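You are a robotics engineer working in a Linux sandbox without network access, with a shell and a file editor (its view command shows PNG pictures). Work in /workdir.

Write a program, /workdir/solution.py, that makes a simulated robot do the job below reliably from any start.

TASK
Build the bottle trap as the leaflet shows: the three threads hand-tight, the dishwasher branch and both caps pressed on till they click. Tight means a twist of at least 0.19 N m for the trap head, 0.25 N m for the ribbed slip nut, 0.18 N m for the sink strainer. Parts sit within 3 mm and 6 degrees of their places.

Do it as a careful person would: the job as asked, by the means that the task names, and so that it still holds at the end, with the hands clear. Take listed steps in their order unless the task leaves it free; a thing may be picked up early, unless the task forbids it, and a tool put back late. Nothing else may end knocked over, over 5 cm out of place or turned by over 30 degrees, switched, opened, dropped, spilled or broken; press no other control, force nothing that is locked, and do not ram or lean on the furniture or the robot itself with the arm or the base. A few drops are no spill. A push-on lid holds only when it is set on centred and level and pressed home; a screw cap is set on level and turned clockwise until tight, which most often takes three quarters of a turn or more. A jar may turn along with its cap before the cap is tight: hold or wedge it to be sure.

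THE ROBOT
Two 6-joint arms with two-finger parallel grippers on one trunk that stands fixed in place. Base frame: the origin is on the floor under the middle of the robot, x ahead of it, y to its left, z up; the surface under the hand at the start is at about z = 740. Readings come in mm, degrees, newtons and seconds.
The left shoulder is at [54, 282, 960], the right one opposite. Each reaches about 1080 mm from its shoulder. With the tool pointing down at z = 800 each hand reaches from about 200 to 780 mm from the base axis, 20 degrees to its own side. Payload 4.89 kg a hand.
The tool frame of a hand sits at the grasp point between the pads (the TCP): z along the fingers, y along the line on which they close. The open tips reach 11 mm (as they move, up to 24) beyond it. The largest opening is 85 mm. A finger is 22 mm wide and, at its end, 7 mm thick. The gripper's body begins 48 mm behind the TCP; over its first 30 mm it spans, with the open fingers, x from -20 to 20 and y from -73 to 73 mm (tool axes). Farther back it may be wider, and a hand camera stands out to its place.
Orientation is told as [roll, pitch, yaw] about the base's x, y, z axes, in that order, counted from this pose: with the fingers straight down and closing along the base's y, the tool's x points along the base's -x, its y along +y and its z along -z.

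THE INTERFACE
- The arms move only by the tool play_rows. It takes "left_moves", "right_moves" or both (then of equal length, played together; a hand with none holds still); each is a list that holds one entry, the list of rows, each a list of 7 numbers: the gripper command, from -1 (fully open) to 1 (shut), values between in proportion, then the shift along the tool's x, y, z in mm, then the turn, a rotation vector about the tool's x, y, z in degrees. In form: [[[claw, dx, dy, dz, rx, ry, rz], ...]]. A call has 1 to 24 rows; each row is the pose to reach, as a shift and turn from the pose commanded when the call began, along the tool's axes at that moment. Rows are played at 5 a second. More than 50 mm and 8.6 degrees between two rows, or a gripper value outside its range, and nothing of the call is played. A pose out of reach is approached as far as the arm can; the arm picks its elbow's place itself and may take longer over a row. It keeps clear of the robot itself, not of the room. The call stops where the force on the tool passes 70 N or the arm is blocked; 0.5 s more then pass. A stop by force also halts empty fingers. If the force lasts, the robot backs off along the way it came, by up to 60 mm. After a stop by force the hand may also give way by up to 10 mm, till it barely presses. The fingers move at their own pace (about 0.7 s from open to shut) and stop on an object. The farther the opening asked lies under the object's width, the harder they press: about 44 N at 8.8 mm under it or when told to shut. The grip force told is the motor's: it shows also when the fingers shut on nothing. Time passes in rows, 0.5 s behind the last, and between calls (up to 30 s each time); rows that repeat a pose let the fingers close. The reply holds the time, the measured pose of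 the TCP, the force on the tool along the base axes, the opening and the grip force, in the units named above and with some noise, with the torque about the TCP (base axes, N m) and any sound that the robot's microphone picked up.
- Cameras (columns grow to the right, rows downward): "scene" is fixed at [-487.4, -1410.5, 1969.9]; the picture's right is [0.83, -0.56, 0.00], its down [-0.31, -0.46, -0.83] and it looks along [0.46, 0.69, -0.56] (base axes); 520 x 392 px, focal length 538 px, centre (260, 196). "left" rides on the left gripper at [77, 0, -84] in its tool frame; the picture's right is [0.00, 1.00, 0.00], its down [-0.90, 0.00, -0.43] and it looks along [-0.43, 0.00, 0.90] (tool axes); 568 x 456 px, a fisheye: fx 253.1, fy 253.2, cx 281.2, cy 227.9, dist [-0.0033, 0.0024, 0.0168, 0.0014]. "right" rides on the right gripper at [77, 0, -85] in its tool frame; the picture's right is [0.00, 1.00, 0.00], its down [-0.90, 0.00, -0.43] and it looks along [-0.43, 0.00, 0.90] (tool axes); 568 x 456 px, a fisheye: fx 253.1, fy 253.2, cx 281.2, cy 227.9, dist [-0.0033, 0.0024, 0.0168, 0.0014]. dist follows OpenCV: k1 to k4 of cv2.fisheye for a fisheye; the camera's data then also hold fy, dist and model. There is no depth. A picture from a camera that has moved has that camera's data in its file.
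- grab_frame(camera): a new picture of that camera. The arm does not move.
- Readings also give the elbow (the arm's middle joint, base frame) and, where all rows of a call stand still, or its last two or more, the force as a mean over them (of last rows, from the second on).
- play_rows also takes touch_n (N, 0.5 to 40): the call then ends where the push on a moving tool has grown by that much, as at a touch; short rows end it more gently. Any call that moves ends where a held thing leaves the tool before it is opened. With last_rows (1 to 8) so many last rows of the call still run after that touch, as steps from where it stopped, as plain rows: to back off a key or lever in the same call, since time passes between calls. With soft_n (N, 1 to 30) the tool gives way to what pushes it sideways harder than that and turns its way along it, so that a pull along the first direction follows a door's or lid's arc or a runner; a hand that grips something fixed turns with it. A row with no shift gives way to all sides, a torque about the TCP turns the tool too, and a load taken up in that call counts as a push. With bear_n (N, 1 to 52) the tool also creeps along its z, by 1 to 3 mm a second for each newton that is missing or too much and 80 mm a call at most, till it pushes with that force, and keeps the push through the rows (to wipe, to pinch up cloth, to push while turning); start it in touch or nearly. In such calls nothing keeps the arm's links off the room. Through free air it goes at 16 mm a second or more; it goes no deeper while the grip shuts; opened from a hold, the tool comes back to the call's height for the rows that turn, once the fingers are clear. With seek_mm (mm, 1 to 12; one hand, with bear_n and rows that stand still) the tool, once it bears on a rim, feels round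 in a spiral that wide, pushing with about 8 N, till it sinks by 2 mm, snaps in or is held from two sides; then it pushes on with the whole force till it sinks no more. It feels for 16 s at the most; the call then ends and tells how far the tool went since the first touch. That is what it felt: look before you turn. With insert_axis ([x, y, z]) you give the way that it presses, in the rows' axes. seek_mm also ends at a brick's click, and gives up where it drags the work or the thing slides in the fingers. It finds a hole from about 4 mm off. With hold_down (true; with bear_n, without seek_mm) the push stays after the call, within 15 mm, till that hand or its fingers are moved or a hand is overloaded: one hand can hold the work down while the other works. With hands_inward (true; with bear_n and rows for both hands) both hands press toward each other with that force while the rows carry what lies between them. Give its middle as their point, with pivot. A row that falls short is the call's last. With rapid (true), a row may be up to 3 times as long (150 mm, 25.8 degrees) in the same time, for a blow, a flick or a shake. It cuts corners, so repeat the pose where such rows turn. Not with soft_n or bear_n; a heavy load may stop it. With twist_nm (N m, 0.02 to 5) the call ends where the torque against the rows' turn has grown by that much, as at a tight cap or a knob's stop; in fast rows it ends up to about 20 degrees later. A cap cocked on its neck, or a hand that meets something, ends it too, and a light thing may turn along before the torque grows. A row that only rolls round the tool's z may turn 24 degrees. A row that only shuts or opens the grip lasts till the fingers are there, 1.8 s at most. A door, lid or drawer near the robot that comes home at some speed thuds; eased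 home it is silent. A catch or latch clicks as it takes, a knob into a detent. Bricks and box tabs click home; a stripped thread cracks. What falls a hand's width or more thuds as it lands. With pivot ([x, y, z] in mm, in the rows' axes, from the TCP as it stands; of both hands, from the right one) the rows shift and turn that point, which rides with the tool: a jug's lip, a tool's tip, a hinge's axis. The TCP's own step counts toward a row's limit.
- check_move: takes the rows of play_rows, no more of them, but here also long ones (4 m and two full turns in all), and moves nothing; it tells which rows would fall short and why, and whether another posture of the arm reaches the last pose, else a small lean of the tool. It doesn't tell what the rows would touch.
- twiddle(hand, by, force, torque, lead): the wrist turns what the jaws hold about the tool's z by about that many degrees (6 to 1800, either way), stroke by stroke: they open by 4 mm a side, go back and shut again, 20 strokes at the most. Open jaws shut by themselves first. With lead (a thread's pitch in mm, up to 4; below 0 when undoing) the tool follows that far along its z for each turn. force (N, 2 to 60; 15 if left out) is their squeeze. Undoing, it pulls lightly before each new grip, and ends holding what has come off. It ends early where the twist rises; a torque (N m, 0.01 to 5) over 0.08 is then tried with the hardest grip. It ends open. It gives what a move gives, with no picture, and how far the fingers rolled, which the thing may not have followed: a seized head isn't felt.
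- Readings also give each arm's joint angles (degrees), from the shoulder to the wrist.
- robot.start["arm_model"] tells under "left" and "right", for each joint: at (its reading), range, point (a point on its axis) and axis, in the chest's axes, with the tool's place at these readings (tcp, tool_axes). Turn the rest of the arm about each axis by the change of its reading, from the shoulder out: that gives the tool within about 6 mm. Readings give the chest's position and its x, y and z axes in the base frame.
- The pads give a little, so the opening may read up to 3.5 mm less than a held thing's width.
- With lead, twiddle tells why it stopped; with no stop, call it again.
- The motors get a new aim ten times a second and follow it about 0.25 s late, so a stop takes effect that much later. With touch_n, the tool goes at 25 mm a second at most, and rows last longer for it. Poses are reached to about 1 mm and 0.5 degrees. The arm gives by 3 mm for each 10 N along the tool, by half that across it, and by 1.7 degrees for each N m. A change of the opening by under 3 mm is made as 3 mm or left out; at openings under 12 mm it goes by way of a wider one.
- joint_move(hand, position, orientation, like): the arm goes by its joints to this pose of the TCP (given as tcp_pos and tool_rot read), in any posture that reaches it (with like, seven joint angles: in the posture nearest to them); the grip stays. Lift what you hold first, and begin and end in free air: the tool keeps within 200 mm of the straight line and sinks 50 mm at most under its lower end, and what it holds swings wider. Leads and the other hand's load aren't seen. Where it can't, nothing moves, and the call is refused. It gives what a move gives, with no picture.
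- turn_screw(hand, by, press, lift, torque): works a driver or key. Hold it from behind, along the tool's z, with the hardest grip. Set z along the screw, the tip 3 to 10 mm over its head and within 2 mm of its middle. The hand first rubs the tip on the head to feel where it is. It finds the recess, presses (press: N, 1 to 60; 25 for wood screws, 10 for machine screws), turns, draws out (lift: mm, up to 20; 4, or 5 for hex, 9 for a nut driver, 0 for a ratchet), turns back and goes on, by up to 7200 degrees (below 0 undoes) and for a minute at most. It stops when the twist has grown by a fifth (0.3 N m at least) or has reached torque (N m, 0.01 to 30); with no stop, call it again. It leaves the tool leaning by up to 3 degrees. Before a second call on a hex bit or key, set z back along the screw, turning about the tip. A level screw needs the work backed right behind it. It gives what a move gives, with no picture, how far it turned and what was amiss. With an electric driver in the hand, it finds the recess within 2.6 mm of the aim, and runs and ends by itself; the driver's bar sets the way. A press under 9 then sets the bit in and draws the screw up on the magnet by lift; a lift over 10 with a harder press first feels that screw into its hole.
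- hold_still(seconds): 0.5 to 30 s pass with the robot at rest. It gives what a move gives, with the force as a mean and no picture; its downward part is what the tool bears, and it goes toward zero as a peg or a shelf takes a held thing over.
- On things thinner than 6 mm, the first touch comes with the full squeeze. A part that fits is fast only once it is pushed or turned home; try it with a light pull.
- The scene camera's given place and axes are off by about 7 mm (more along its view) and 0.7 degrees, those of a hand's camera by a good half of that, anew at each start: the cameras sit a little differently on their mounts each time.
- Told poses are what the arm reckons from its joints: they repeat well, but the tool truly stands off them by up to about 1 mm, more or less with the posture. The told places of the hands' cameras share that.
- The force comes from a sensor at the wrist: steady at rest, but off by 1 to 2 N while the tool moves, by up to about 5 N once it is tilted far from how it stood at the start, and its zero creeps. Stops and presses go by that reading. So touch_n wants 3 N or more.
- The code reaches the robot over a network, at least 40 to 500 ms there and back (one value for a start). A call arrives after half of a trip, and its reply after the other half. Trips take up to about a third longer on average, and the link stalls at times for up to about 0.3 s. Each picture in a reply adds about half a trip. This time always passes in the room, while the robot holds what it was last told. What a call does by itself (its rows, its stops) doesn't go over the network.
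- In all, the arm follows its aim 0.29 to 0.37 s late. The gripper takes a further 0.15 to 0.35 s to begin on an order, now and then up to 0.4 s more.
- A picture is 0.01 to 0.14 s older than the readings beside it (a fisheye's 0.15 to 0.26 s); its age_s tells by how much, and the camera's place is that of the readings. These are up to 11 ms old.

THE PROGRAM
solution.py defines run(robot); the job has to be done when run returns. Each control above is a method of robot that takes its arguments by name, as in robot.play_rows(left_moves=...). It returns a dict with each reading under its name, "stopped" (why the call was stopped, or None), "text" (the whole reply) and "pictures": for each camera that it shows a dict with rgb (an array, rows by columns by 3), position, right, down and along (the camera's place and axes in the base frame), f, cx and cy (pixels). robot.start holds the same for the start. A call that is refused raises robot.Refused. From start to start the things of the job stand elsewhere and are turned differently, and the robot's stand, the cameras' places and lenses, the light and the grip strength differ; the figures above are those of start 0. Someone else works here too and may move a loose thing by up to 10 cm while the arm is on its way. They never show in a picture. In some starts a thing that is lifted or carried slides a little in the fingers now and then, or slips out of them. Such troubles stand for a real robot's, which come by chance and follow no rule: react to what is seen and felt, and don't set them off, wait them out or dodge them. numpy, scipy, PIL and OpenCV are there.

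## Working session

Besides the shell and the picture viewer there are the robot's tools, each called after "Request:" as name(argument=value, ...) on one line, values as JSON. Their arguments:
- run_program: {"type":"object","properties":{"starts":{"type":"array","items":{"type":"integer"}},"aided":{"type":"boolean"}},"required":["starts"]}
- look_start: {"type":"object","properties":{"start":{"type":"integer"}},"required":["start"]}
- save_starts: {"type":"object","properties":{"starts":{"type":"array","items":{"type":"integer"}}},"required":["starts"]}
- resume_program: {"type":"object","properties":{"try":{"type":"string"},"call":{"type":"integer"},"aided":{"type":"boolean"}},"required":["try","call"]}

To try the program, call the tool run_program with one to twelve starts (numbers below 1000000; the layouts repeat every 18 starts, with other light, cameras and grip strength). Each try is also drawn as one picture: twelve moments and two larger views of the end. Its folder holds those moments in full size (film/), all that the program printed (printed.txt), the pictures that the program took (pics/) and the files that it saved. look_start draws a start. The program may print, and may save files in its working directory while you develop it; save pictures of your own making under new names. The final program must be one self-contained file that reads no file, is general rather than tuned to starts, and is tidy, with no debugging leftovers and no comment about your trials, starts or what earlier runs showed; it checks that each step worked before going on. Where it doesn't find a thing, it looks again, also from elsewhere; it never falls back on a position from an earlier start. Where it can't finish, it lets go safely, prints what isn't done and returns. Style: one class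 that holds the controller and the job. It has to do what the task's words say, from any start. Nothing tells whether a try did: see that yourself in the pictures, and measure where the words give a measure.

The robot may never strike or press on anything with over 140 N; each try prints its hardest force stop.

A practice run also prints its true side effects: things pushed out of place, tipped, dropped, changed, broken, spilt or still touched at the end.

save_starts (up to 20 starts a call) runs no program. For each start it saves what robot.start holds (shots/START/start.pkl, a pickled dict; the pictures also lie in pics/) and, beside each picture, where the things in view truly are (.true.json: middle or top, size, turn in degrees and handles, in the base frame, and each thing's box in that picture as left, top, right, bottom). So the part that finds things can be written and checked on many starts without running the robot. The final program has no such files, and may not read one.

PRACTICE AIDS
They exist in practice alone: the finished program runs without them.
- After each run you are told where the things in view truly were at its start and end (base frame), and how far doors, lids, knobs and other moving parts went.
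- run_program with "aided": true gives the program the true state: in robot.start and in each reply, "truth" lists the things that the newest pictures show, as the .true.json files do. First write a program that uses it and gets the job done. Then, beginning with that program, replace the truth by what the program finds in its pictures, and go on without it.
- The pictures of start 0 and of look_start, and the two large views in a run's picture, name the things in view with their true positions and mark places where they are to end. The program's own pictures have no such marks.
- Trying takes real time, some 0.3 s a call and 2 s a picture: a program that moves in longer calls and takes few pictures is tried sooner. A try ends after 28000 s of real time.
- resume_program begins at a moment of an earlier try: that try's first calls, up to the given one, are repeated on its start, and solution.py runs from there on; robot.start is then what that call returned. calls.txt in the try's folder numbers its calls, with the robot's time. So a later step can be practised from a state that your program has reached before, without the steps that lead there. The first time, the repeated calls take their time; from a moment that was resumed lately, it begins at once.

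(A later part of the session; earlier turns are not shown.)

```bash
cd /workdir; ls -R runs | head -80; head -3 runs/002_start0/printed.txt; cat runs/002_start0/calls.txt | cut -c1-200; grep -n "stopped\|ft_force" runs/002_start0/printed.txt | grep left | cut -c1-100
```

```text
runs:
002_start0

runs/002_start0:
calls.txt
film
film.png
pics
printed.txt
solution.py

runs/002_start0/film:
00_0s.png
01_0s.png
02_6s.png
03_6s.png
04_6s.png
05_11s.png
06_11s.png
07_16s.png
08_16s.png
09_16s.png
10_19s.png
11_19s.png

runs/002_start0/pics:
000_left.json
000_left.png
000_right.json
000_right.png
000_scene.json
000_scene.png
002_left.json
002_left.png
004_left.json
004_left.png
007_left.json
007_left.png
009_left.json
009_left.png
011_left.json
011_left.png
014_left.json
014_left.png
016_left.json
016_left.png
018_left.json
018_left.png
021_left.json
021_left.png
023_left.json
023_left.png
/workdir/runs/002_start0 True 3.13.15 (main, Aug  5 2026, 12:25:43) [GCC 15.3.0]
time_s: 1.9
left_tcp_pos: [679.9, 150.0, 992.4]
1 1.9 s play_rows
2 2.0 s grab_frame
3 4.0 s play_rows
4 4.1 s grab_frame
5 5.9 s play_rows
6 6.0 s grab_frame
7 7.8 s play_rows
8 7.9 s grab_frame
9 9.3 s play_rows
10 9.4 s grab_frame
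11 11.2 s play_rows
12 11.3 s grab_frame
13 13.1 s play_rows
14 13.2 s grab_frame
15 14.6 s play_rows
16 14.7 s grab_frame
17 16.4 s play_rows
18 16.6 s grab_frame
19 18.3 s play_rows
20 18.5 s grab_frame
5:left_ft_force: [-0.3, 0.9, 0.8]
22:dict_keys(['stopped', 'text', 'time_s', 'left_tcp_pos', 'left_tool_rot', 'left_ft_force', 'left_m
27:left_ft_force: [-0.4, 0.1, 0.9]
44:dict_keys(['stopped', 'text', 'time_s', 'left_tcp_pos', 'left_tool_rot', 'left_ft_force', 'left_m
49:left_ft_force: [-0.7, 0.4, 1.2]
66:dict_keys(['stopped', 'text', 'time_s', 'left_tcp_pos', 'left_tool_rot', 'left_ft_force', 'left_m
71:left_ft_force: [0.1, 0.5, 0.6]
88:dict_keys(['stopped', 'text', 'time_s', 'left_tcp_pos', 'left_tool_rot', 'left_ft_force', 'left_m
93:left_ft_force: [0.1, 0.1, 0.9]
110:dict_keys(['stopped', 'text', 'time_s', 'left_tcp_pos', 'left_tool_rot', 'left_ft_force', 'left_
115:left_ft_force: [-0.4, 0.2, 0.8]
132:dict_keys(['stopped', 'text', 'time_s', 'left_tcp_pos', 'left_tool_rot', 'left_ft_force', 'left_
137:left_ft_force: [-0.2, 0.0, 0.4]
154:dict_keys(['stopped', 'text', 'time_s', 'left_tcp_pos', 'left_tool_rot', 'left_ft_force', 'left_
159:left_ft_force: [-0.1, 0.2, 0.6]
176:dict_keys(['stopped', 'text', 'time_s', 'left_tcp_pos', 'left_tool_rot', 'left_ft_force', 'left_
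181:left_ft_force: [-0.1, 0.4, 0.7]
198:dict_keys(['stopped', 'text', 'time_s', 'left_tcp_pos', 'left_tool_rot', 'left_ft_force', 'left_
203:left_ft_force: [0.1, 0.3, 0.2]
220:dict_keys(['stopped', 'text', 'time_s', 'left_tcp_pos', 'left_tool_rot', 'left_ft_force', 'left_
```

View /workdir/runs/002_start0/film.png

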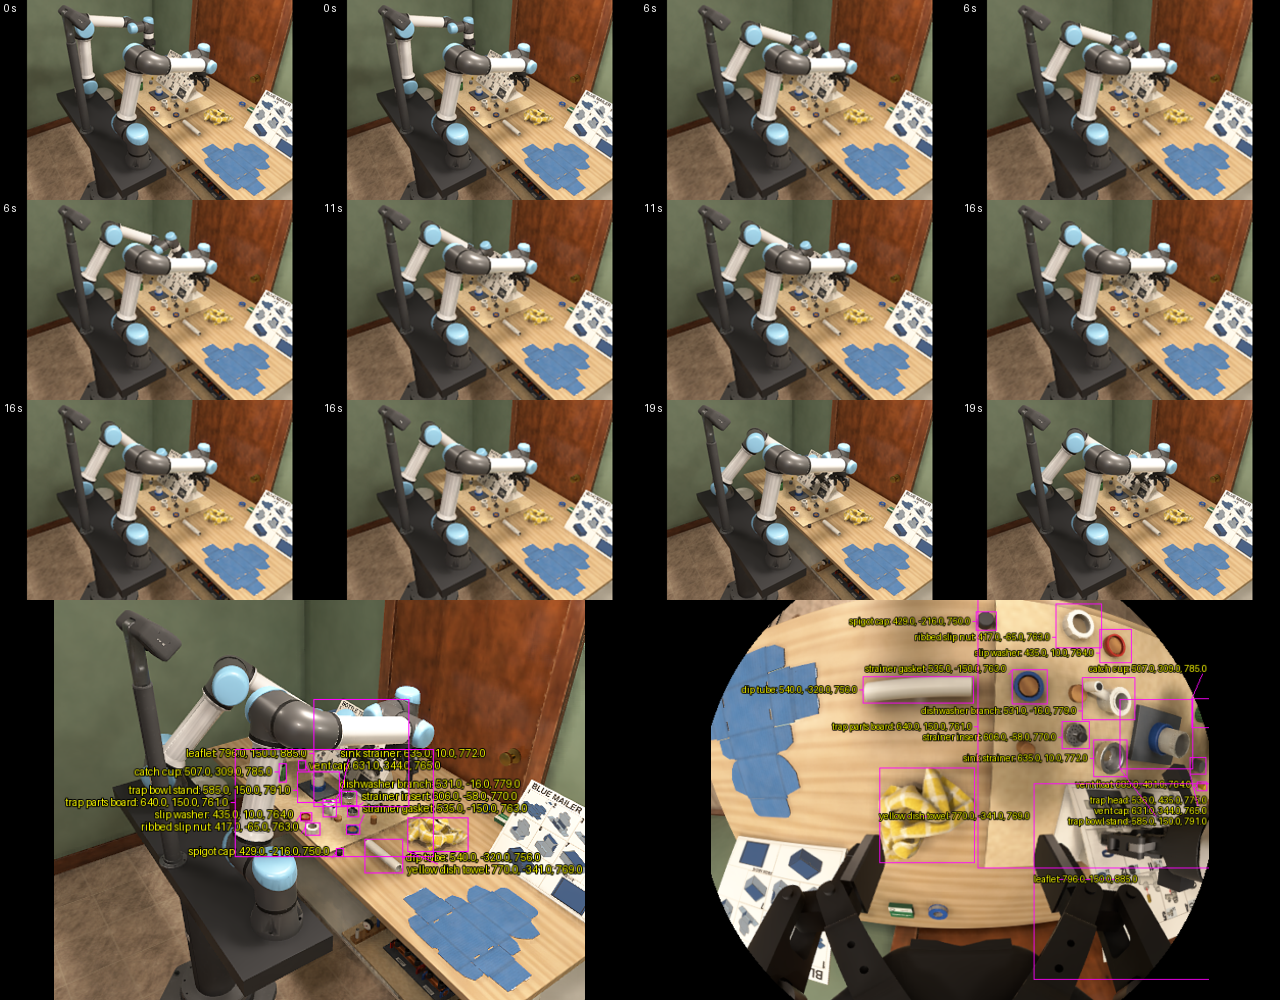

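```bash
cd /workdir; python3 -c "
import cv2,numpy as np,glob
fs=sorted(glob.glob('runs/002_start0/pics/0*_left.png'))[1:]
ims=[cv2.resize(cv2.imread(f)[::-1,::-1],None,fx=1.6,fy=1.6,interpolation=cv2.INTER_CUBIC) for f in fs]
cv2.imwrite('/tmp/a.png',np.vstack([np.hstack(ims[0:2]),np.hstack(ims[2:4])]))
cv2.imwrite('/tmp/b.png',np.vstack([np.hstack(ims[4:6]),np.hstack(ims[6:8])]))
cv2.imwrite('/tmp/c.png',np.hstack(ims[8:10]))
"
```

```text
(no output)
```

View /tmp/a.png

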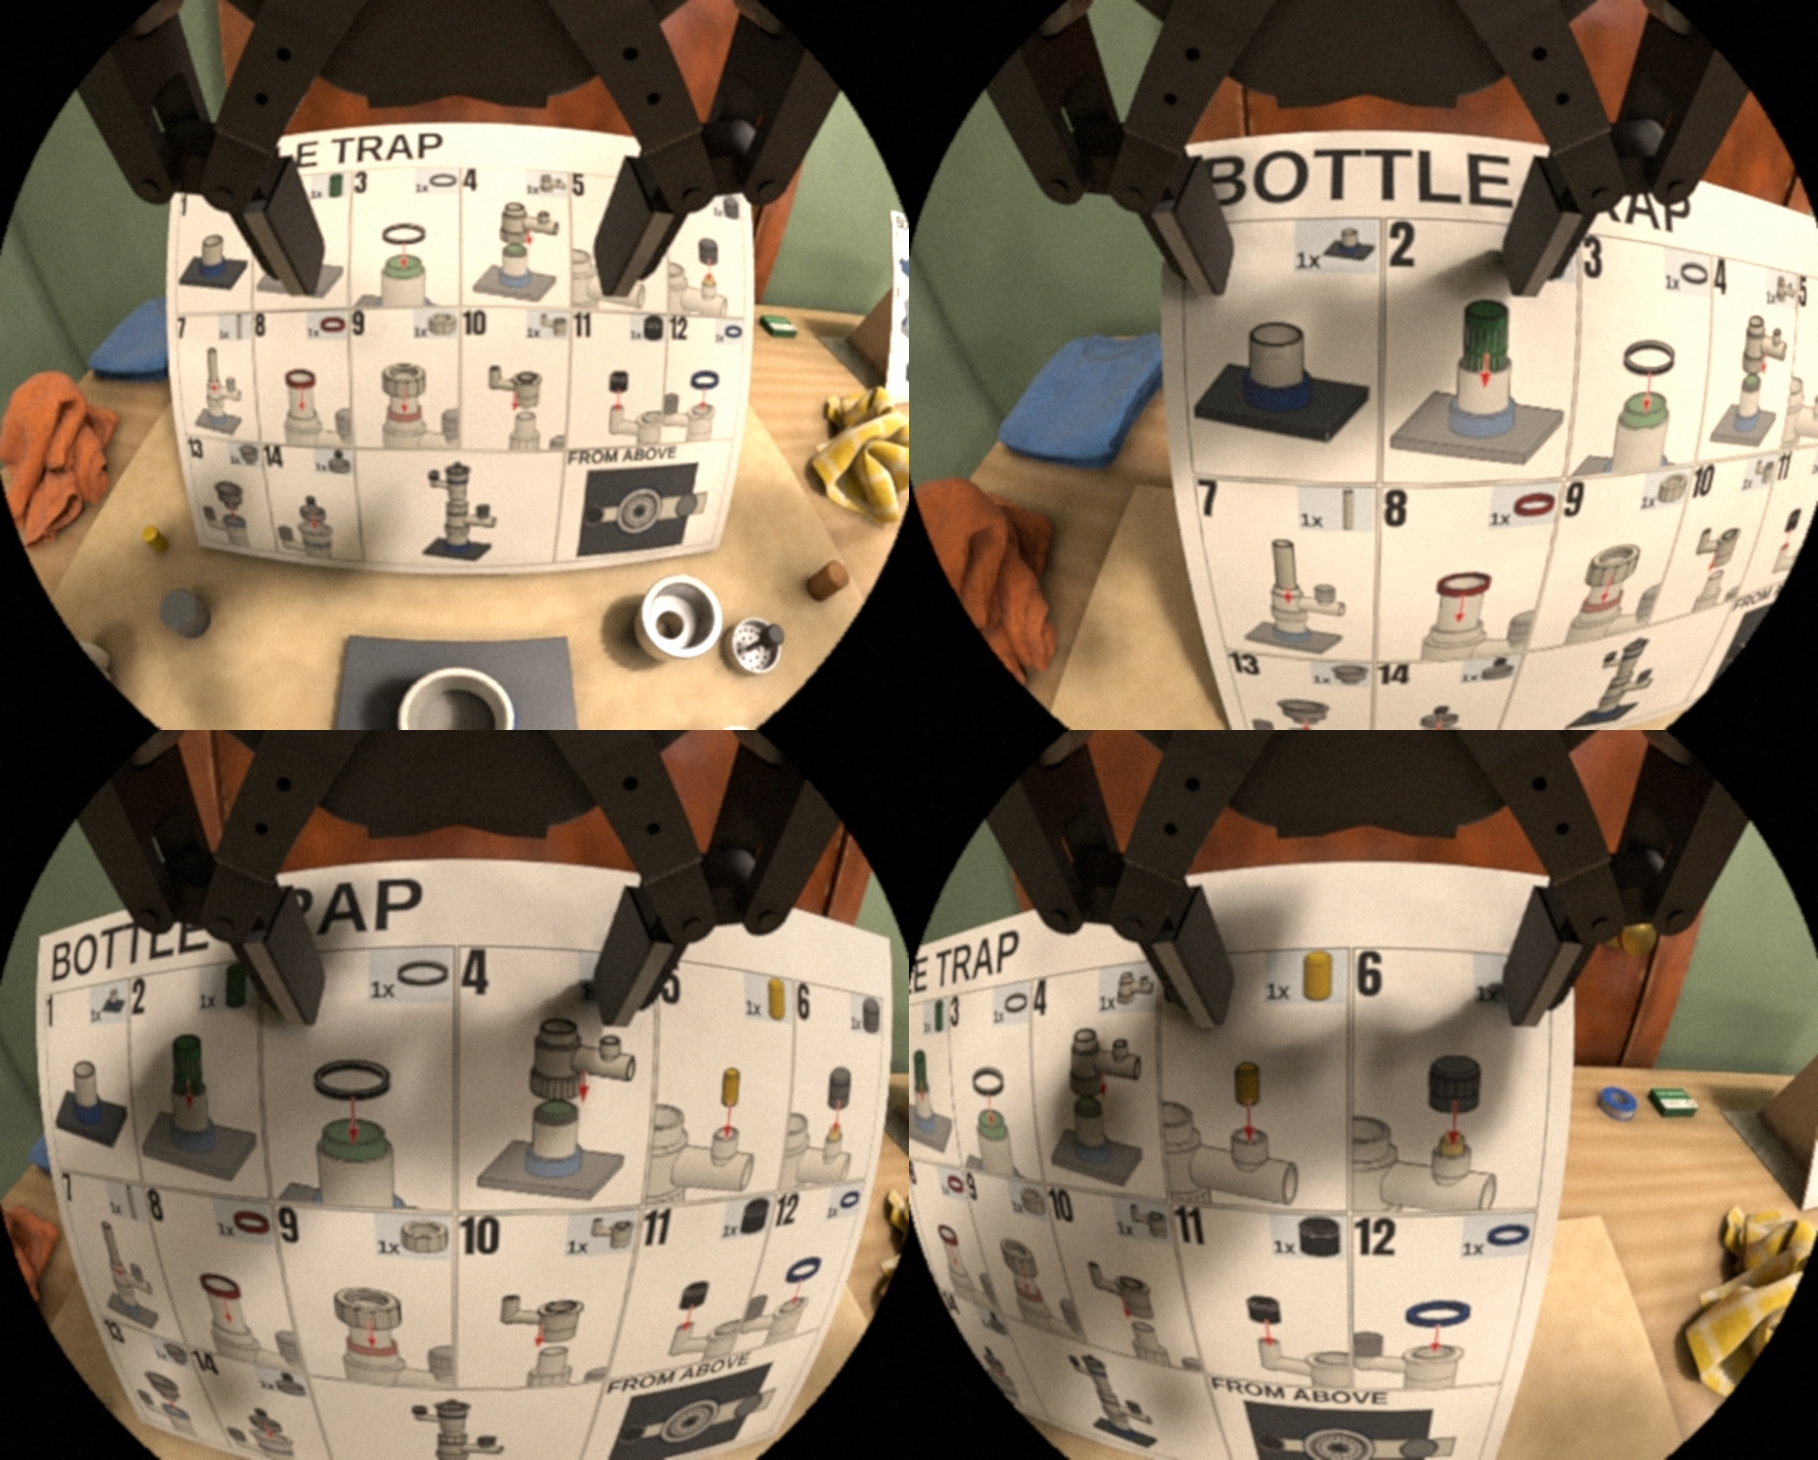

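```bash
cd /workdir; python3 -c "
import cv2,numpy as np,glob
fs=sorted(glob.glob('runs/002_start0/pics/0*_left.png'))[1:]
ims=[cv2.resize(cv2.imread(f)[::-1,::-1][120:440,110:460],None,fx=2.6,fy=2.6,interpolation=cv2.INTER_CUBIC) for f in fs]
cv2.imwrite('/tmp/b.png',np.vstack([np.hstack([ims[6],ims[5]]),np.hstack([ims[7],ims[9]])]))
"
```

```text
(no output)
```

View /tmp/b.png

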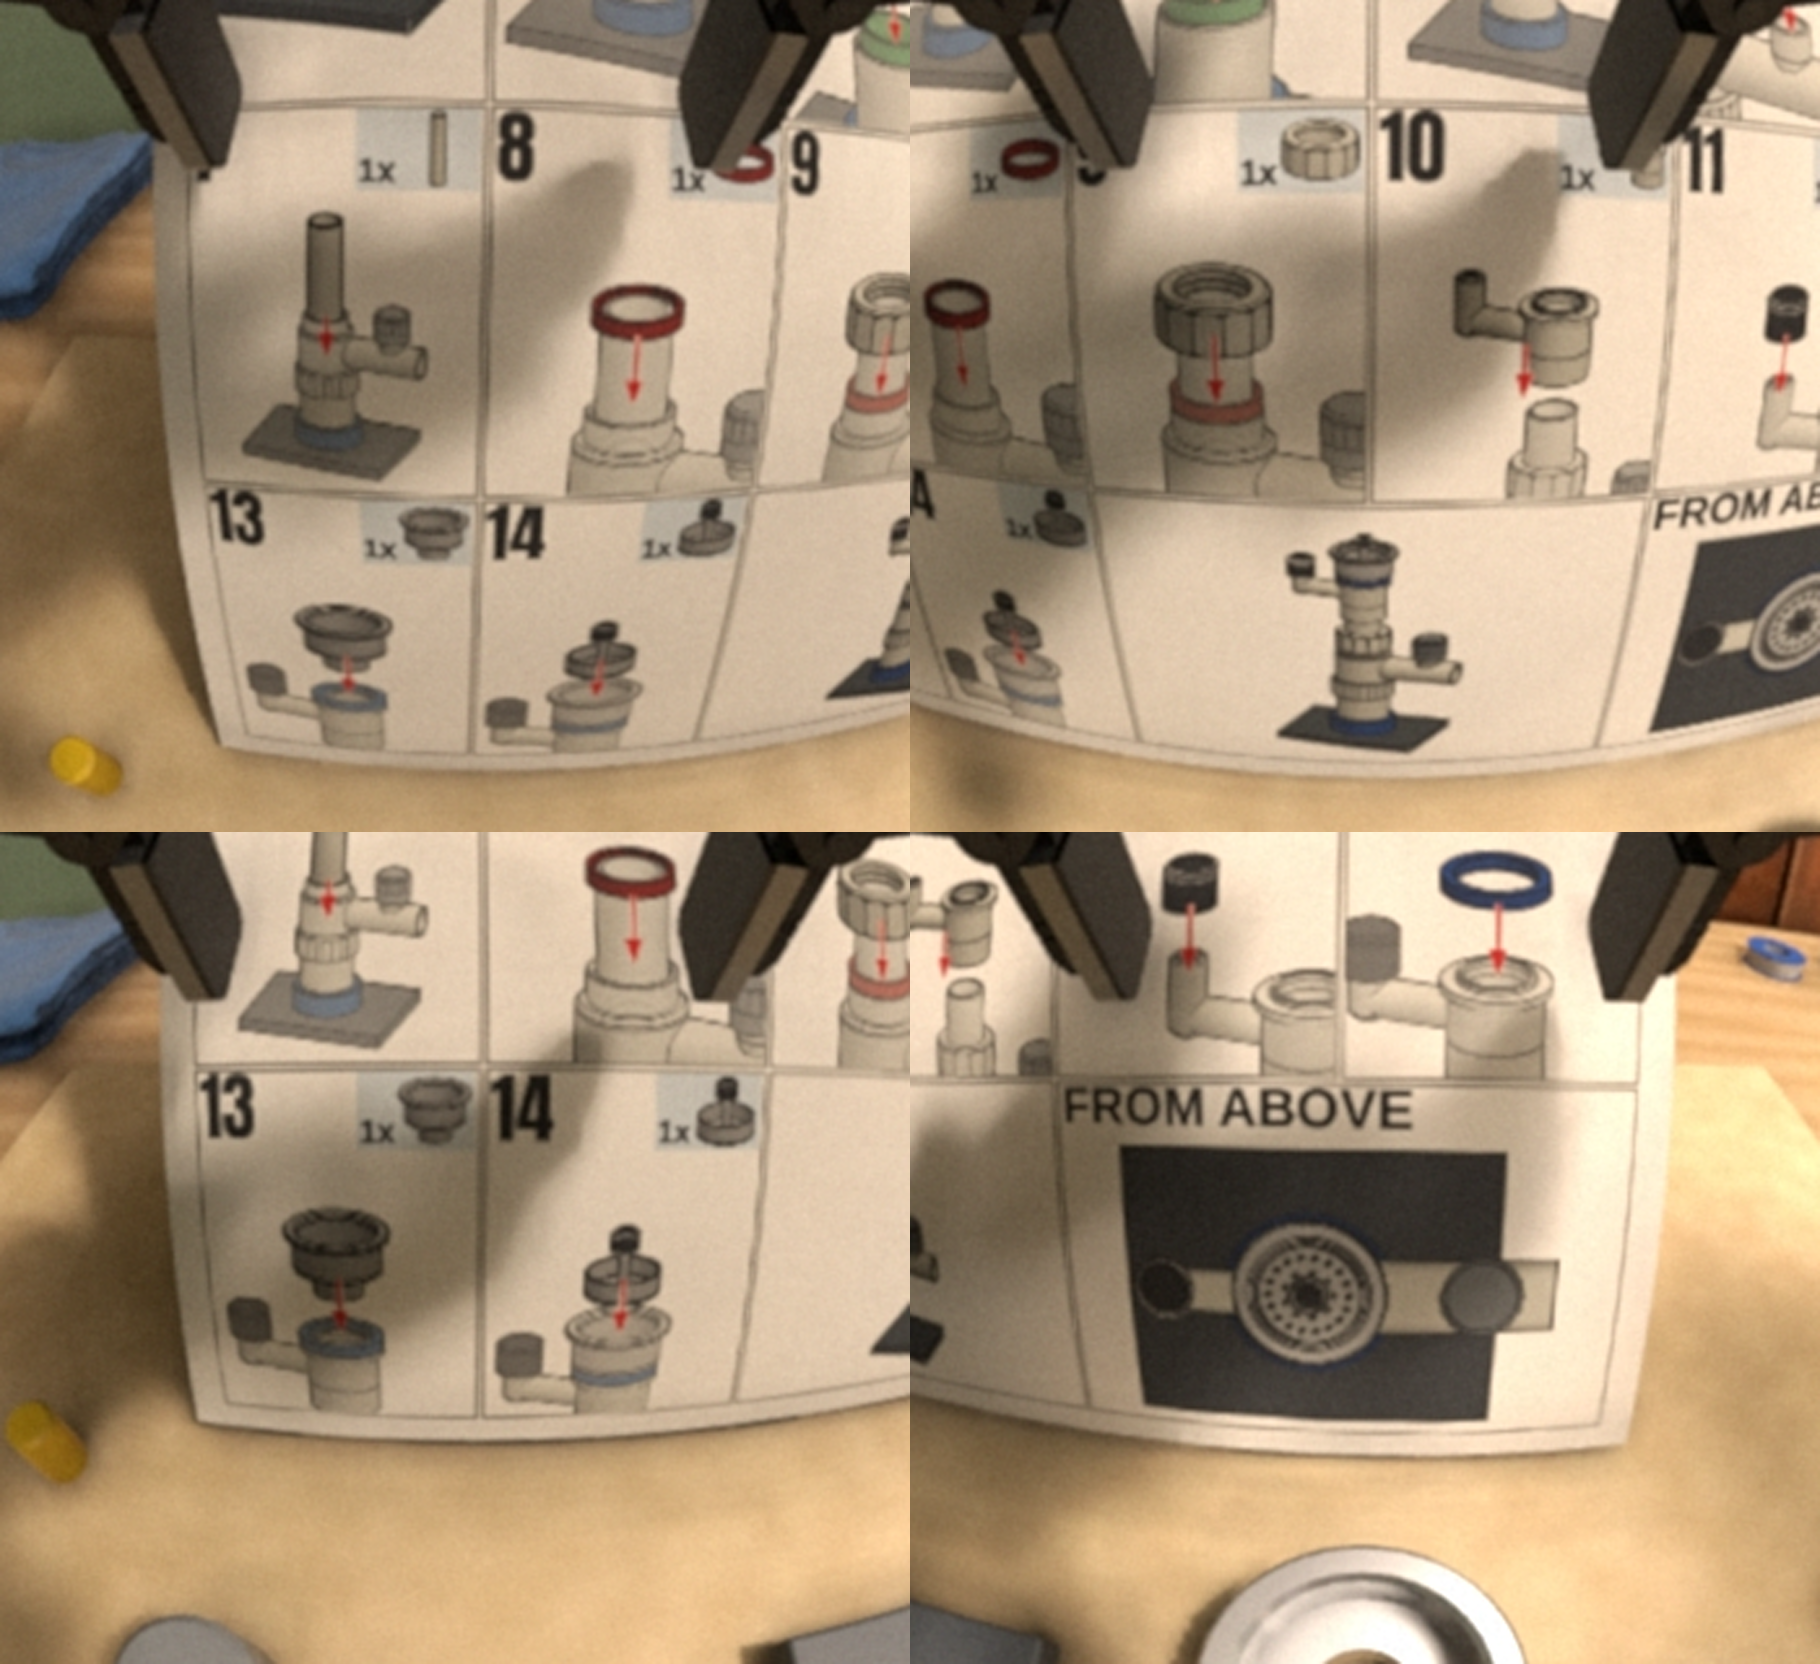

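```bash
mkdir -p /workdir/dev; cd /workdir; cat > dev/base.py <<'E'
import numpy as np, os, sys, pickle, cv2
from scipy.spatial.transform import Rotation as Rot
R0=np.diag([-1.,1,-1])
CAM=np.array([77,0,-84.])
def rpy(a): return Rot.from_euler('xyz',a,degrees=True).as_matrix()@R0
def down(yaw,pitch=0): return rpy([0,pitch,yaw])
class C:
    def __init__(s,robot):
        s.r=robot; s.last=robot.start; s.g={'left':-1,'right':-1}; s.shots=[]
    def pose(s,h): return np.array(s.last[h+'_tcp_pos']),rpy(s.last[h+'_tool_rot'])
    def play(s,h,rows,**k):
        s.last=s.r.play_rows(**{h+'_moves':[[list(map(float,r)) for r in rows]]},**k)
        if s.last['stopped']: print('STOP',s.last['stopped'])
        return s.last
    def move(s,h,p,R,step=40,**k):
        while True:
            p0,Ra=s.pose(h)
            d=Ra.T@(np.array(p)-p0); w=Rot.from_matrix(Ra.T@R).as_rotvec(degrees=True)
            n=int(max(1,np.ceil(np.linalg.norm(d)/step),np.ceil(np.linalg.norm(w)/8)))
            rows=[[s.g[h],*(d*i/n),*(w*i/n)] for i in range(1,min(n,22)+1)]
            rows+= [rows[-1]]*2
            s.play(h,rows,**k)
            if n<=22 or s.last['stopped']: break
    def snap(s,h,tag=''):
        o=s.r.grab_frame(camera=h)
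        p=dict(o['pictures'][h]); p['tag']=tag; p['hand']=h
        if h!='scene':
            p['tcp'],p['R']=s.pose(h); p['gap']=s.last[h+'_finger_gap']
        p['truth']=o.get('truth')
        s.shots.append(p); return o
    def save(s): pickle.dump(s.shots,open('shots.pkl','wb'))
    def look(s,h,t,yaw,elev,dist,tag=''):
        # camera looks at t from azimuth yaw, elevation elev; target a bit above picture centre
        R=down(yaw,-(90-elev)+10)
        v=Rot.from_euler('z',yaw,degrees=True).apply([np.cos(np.radians(elev)),0,-np.sin(np.radians(elev))])
        pc=np.array(t)-v*dist
        s.move(h,pc-R@CAM,R); s.r.hold_still(seconds=0.5); return s.snap(h,tag)
E
cat > solution.py <<'E'
import sys; sys.path.insert(0,'/workdir/dev')
from base import *
def run(robot):
    c=C(robot)
    T={t['name']:t for t in robot.start['truth']['things']} if isinstance(robot.start['truth'],dict) else {t['name']:t for t in robot.start['truth']}
    print(robot.start['truth'])
    def vis(h,n,views):
        t=np.array(T[n]['centre'])
        for yaw,el,d in views:
            o=c.look(h,t,yaw,el,d,n)
    print(c.snap('left').keys())
    V=[(0,90,160),(0,55,170)]
    for n in ['trap bowl stand','catch cup','bowl seal','trap head','vent cap','vent float']:
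        vis('left',n,[(0,90,190),(0,55,190)] if n in('trap bowl stand','vent cap','vent float') else V)
    vis('left','trap head',[(80,50,180),(20,90,180),(-80,50,180)])
    c.move('left',[500,400,1050],down(0))
    for n in ['ribbed slip nut','slip washer','dishwasher branch','sink strainer','strainer insert','strainer gasket','spigot cap','dip tube']:
        vis('right',n,V)
    c.save()
E
```

```text
(no output)
```

Request:
run_program(starts=[0], aided=true)

```text
start 0: the program ran to its end; ended at 114 s after 95 calls; force stops 0; side effects: none; picture: runs/003_start0/film.png
truly, at the start (base frame, mm): catch cup middle [507.0, 309.0, 785.0], turned 24.0 degrees; bowl seal middle [445.0, 400.0, 763.0], turned -90.0 degrees; vent float middle [685.0, 401.0, 764.0], turned 49.0 degrees; dip tube middle [540.0, -320.0, 756.0], turned -180.0 degrees; slip washer middle [435.0, 10.0, 764.0], turned -90.0 degrees; strainer gasket middle [535.0, -150.0, 763.0], turned -90.0 degrees; strainer insert middle [606.0, -58.0, 770.0], turned 10.0 degrees; trap head middle [536.0, 435.0, 775.0], turned 105.0 degrees; vent cap middle [631.0, 344.0, 765.0], turned -127.0 degrees; ribbed slip nut middle [417.0, -65.0, 763.0], turned -35.0 degrees; dishwasher branch middle [531.0, -16.0, 779.0], turned 75.0 degrees; spigot cap middle [429.0, -216.0, 750.0], turned -71.0 degrees; sink strainer middle [635.0, 10.0, 772.0], turned -90.0 degrees; yellow dish towel middle [770.0, -341.0, 769.0], its own corners [[883.0, -395.0, 746.0], [785.0, -349.0, 741.0], [691.0, -293.0, 741.0], [800.0, -280.0, 741.0]], 16% lying open; trap bowl stand middle [585.0, 150.0, 791.0], turned -90.0 degrees; leaflet middle [789.0, 150.0, 885.0], turned -90.0 degrees
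truly, at the end (base frame, mm): catch cup middle [507.0, 309.0, 785.0], turned 24.0 degrees; bowl seal middle [445.0, 400.0, 763.0], turned -90.0 degrees; vent float middle [685.0, 401.0, 764.0], turned 49.0 degrees; dip tube middle [540.0, -320.0, 756.0], turned -180.0 degrees; slip washer middle [435.0, 10.0, 764.0], turned -90.0 degrees; strainer gasket middle [535.0, -150.0, 763.0], turned -90.0 degrees; strainer insert middle [606.0, -58.0, 770.0], turned 10.0 degrees; trap head middle [536.0, 435.0, 775.0], turned 105.0 degrees; vent cap middle [631.0, 344.0, 765.0], turned -127.0 degrees; ribbed slip nut middle [417.0, -65.0, 763.0], turned -35.0 degrees; dishwasher branch middle [472.0, 12.0, 779.0], turned 55.0 degrees; spigot cap middle [429.0, -216.0, 750.0], turned -71.0 degrees; sink strainer middle [635.0, 10.0, 772.0], turned -90.0 degrees; yellow dish towel middle [770.0, -341.0, 769.0], its own corners [[883.0, -395.0, 746.0], [785.0, -349.0, 741.0], [691.0, -293.0, 741.0], [800.0, -280.0, 741.0]], 16% lying open; trap bowl stand middle [585.0, 150.0, 791.0], turned -90.0 degrees; trap parts board middle [640.0, 150.0, 761.0], turned -90.0 degrees
catch cup', 'centre': [507.0, 309.0, 785.0], 'size': [42.0, 42.0, 66.0], 'yaw': 24.0, 'tilt': 0, 'foot_top_z': [752.0, 818.0]}, {'name': 'bowl seal', 'centre': [445.0, 400.0, 763.0], 'size': [50.0, 50.0, 6.0], 'yaw': -90.0, 'tilt': 0, 'foot_top_z': [760.0, 766.0]}, {'name': 'vent float', 'centre': [685.0, 401.0, 764.0], 'size': [15.0, 15.0, 24.0], 'yaw': 49.0, 'tilt': 0, 'foot_top_z': [752.0, 776.0]}, {'name': 'dip tube', 'centre': [540.0, -320.0, 756.0], 'size': [32.0, 32.0, 165.0], 'yaw': -180.0, 'tilt': 90, 'foot_top_z': [737.0, 775.0]}, {'name': 'slip washer', 'centre': [435.0, 10.0, 764.0], 'size': [41.0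, 41.0, 8.0], 'yaw': -90.0, 'tilt': 0, 'foot_top_z': [760.0, 768.0]}, {'name': 'strainer gasket', 'centre': [535.0, -150.0, 763.0], 'size': [48.0, 48.0, 7.0], 'yaw': -90.0, 'tilt': 0, 'foot_top_z': [760.0, 767.0]}, {'name': 'strainer insert', 'centre': [606.0, -58.0, 770.0], 'size': [41.0, 41.0, 37.0], 'yaw': 10.0, 'tilt': 0, 'foot_top_z': [752.0, 789.0]}, {'name': 'trap head', 'centre': [536.0, 435.0, 775.0], 'size': [121.0, 58.0, 74.0], 'yaw': 105.0, 'tilt': 96, 'foot_top_z': [734.0, 815.0]}, {'name': 'vent cap', 'centre': [631.0, 344.0, 765.0], 'size': [31.0, 31.0, 26.0], 'yaw': -127.0, 'tilt': 0, 'foot_top_z': [752.0, 778.0]}, {'name': 'ribbed slip nut', 'centre': [417.0, -65.0, 763.0], 'size': [49.0, 49.0, 22.0], 'yaw': -35.0, 'tilt': 0, 'foot_top_z': [752.0, 774.0]}, {'name': 'dishwasher branch', 'centre': [531.0, -16.0, 779.0], 'size': [88.0, 48.0, 54.0], 'yaw': 75.0, 'tilt': 0, 'foot_top_z': [752.0, 806.0]}, {'name': 'spigot cap', 'centre': [429.0, -216.0, 750.0], 'size': [25.0, 25.0, 20.0], 'yaw': -71.0, 'tilt': 0, 'foot_top_z': [740.0, 760.0]}, {'name': 'sink strainer', 'centre': [635.0, 10.0, 772.0], 'size': [58.0, 58.0, 40.0], 'yaw': -90.0, 'tilt': 0, 'foot_top_z': [752.0, 792.0]}, {'name': 'yellow dish towel', 'centre': [770.0, -341.0, 769.0], 'corners': [[670.0, -307.0, 761.0], [741.0, -401.0, 764.0], [883.0, -395.0, 746.0], [753.0, -232.0, 757.0]], 'top_z': 825.0, 'own_corners': [[883.0, -395.0, 746.0], [785.0, -349.0, 741.0], [691.0, -293.0, 741.0], [800.0, -280.0, 741.0]], 'lies_open': 0.16}, {'name': 'trap bowl stand', 'centre': [585.0, 150.0, 791.0], 'size': [140.0, 110.0, 78.0], 'yaw': -90.0, 'tilt': 0, 'foot_top_z': [752.0, 830.0]}, {'name': 'leaflet', 'centre': [789.0, 150.0, 885.0], 'size': [420.0, 193.0, 265.0], 'yaw': -90.0, 'tilt': 0, 'foot_top_z':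 [752.0, 1017.0]}]
dict_keys(['stopped', 'text', 'taken', 'truth', 'pictures'])
```

```bash
cd /workdir; cat > dev/viz.py <<'E'
import numpy as np, cv2, pickle
def proj(p,X):
    X=np.asarray(X,float); A=np.array([p['right'],p['down'],p['along']])
    c=(X-p['position'])@A.T
    r=np.hypot(c[...,0],c[...,1])+1e-12; th=np.arctan2(r,c[...,2]); k=p['dist']; t2=th*th
    td=th*(1+t2*(k[0]+t2*(k[1]+t2*(k[2]+t2*k[3]))))
    return np.stack([p['f']*td*c[...,0]/r+p['cx'],p['fy']*td*c[...,1]/r+p['cy']],-1)
def crop(p,t,half=50,n=440,grid=True):
    t=np.array(t,float); v=t-p['position']; v/=np.linalg.norm(v)
    r=-np.array(p['right']); r=r-v*(r@v); r/=np.linalg.norm(r); d=np.cross(v,r)
    a=np.linspace(-half,half,n)
    X=t+a[None,:,None]*r+a[:,None,None]*d
    uv=proj(p,X).astype(np.float32)
    im=cv2.remap(p['rgb'],uv[...,0],uv[...,1],cv2.INTER_CUBIC)[...,::-1].copy()
    def P(X):
        X=np.asarray(X,float)-p['position']; D=np.linalg.norm(t-p['position']); s=D/(X@v)
        return np.stack([(X@r)*s,(X@d)*s],-1)/half*(n-1)/2+(n-1)/2
    if grid:
        for k in range(-int(half//10),int(half//10)+1):
            u=int(round((k*10/half+1)*(n-1)/2)); cv2.line(im,(u,0),(u,6),(0,0,255),1); cv2.line(im,(0,u),(6,u),(0,0,255),1)
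    return im,P
def sheet(ims,cols,path):
    h=max(i.shape[0] for i in ims); w=max(i.shape[1] for i in ims)
    ims=[cv2.copyMakeBorder(i,0,h-i.shape[0],0,w-i.shape[1],0) for i in ims]
    while len(ims)%cols: ims.append(np.zeros_like(ims[0]))
    cv2.imwrite(path,np.vstack([np.hstack(ims[i:i+cols]) for i in range(0,len(ims),cols)]))
def label(im,s):
    cv2.putText(im,s,(10,22),0,0.55,(0,0,0),3); cv2.putText(im,s,(10,22),0,0.55,(0,255,255),1); return im
E
cat > /tmp/t.py <<'E'
import sys; sys.path.insert(0,'/workdir/dev')
from viz import *
S=pickle.load(open('runs/003_start0/shots.pkl','rb'))[1:]
ims=[]
for p in S:
    T={t['name']:t for t in p['truth']}
    t=T[p['tag']]
    half={'trap bowl stand':70,'trap head':70,'dip tube':95,'dishwasher branch':55,'catch cup':50,'vent float':25,'vent cap':25,'spigot cap':25}.get(p['tag'],40)
    ims.append(label(crop(p,t['centre'],half)[0],p['tag']+' %d'%half))
sheet(ims[:15],4,'/tmp/a.png'); sheet(ims[15:],4,'/tmp/b.png')
E
python3 /tmp/t.py
```

```text
(no output)
```

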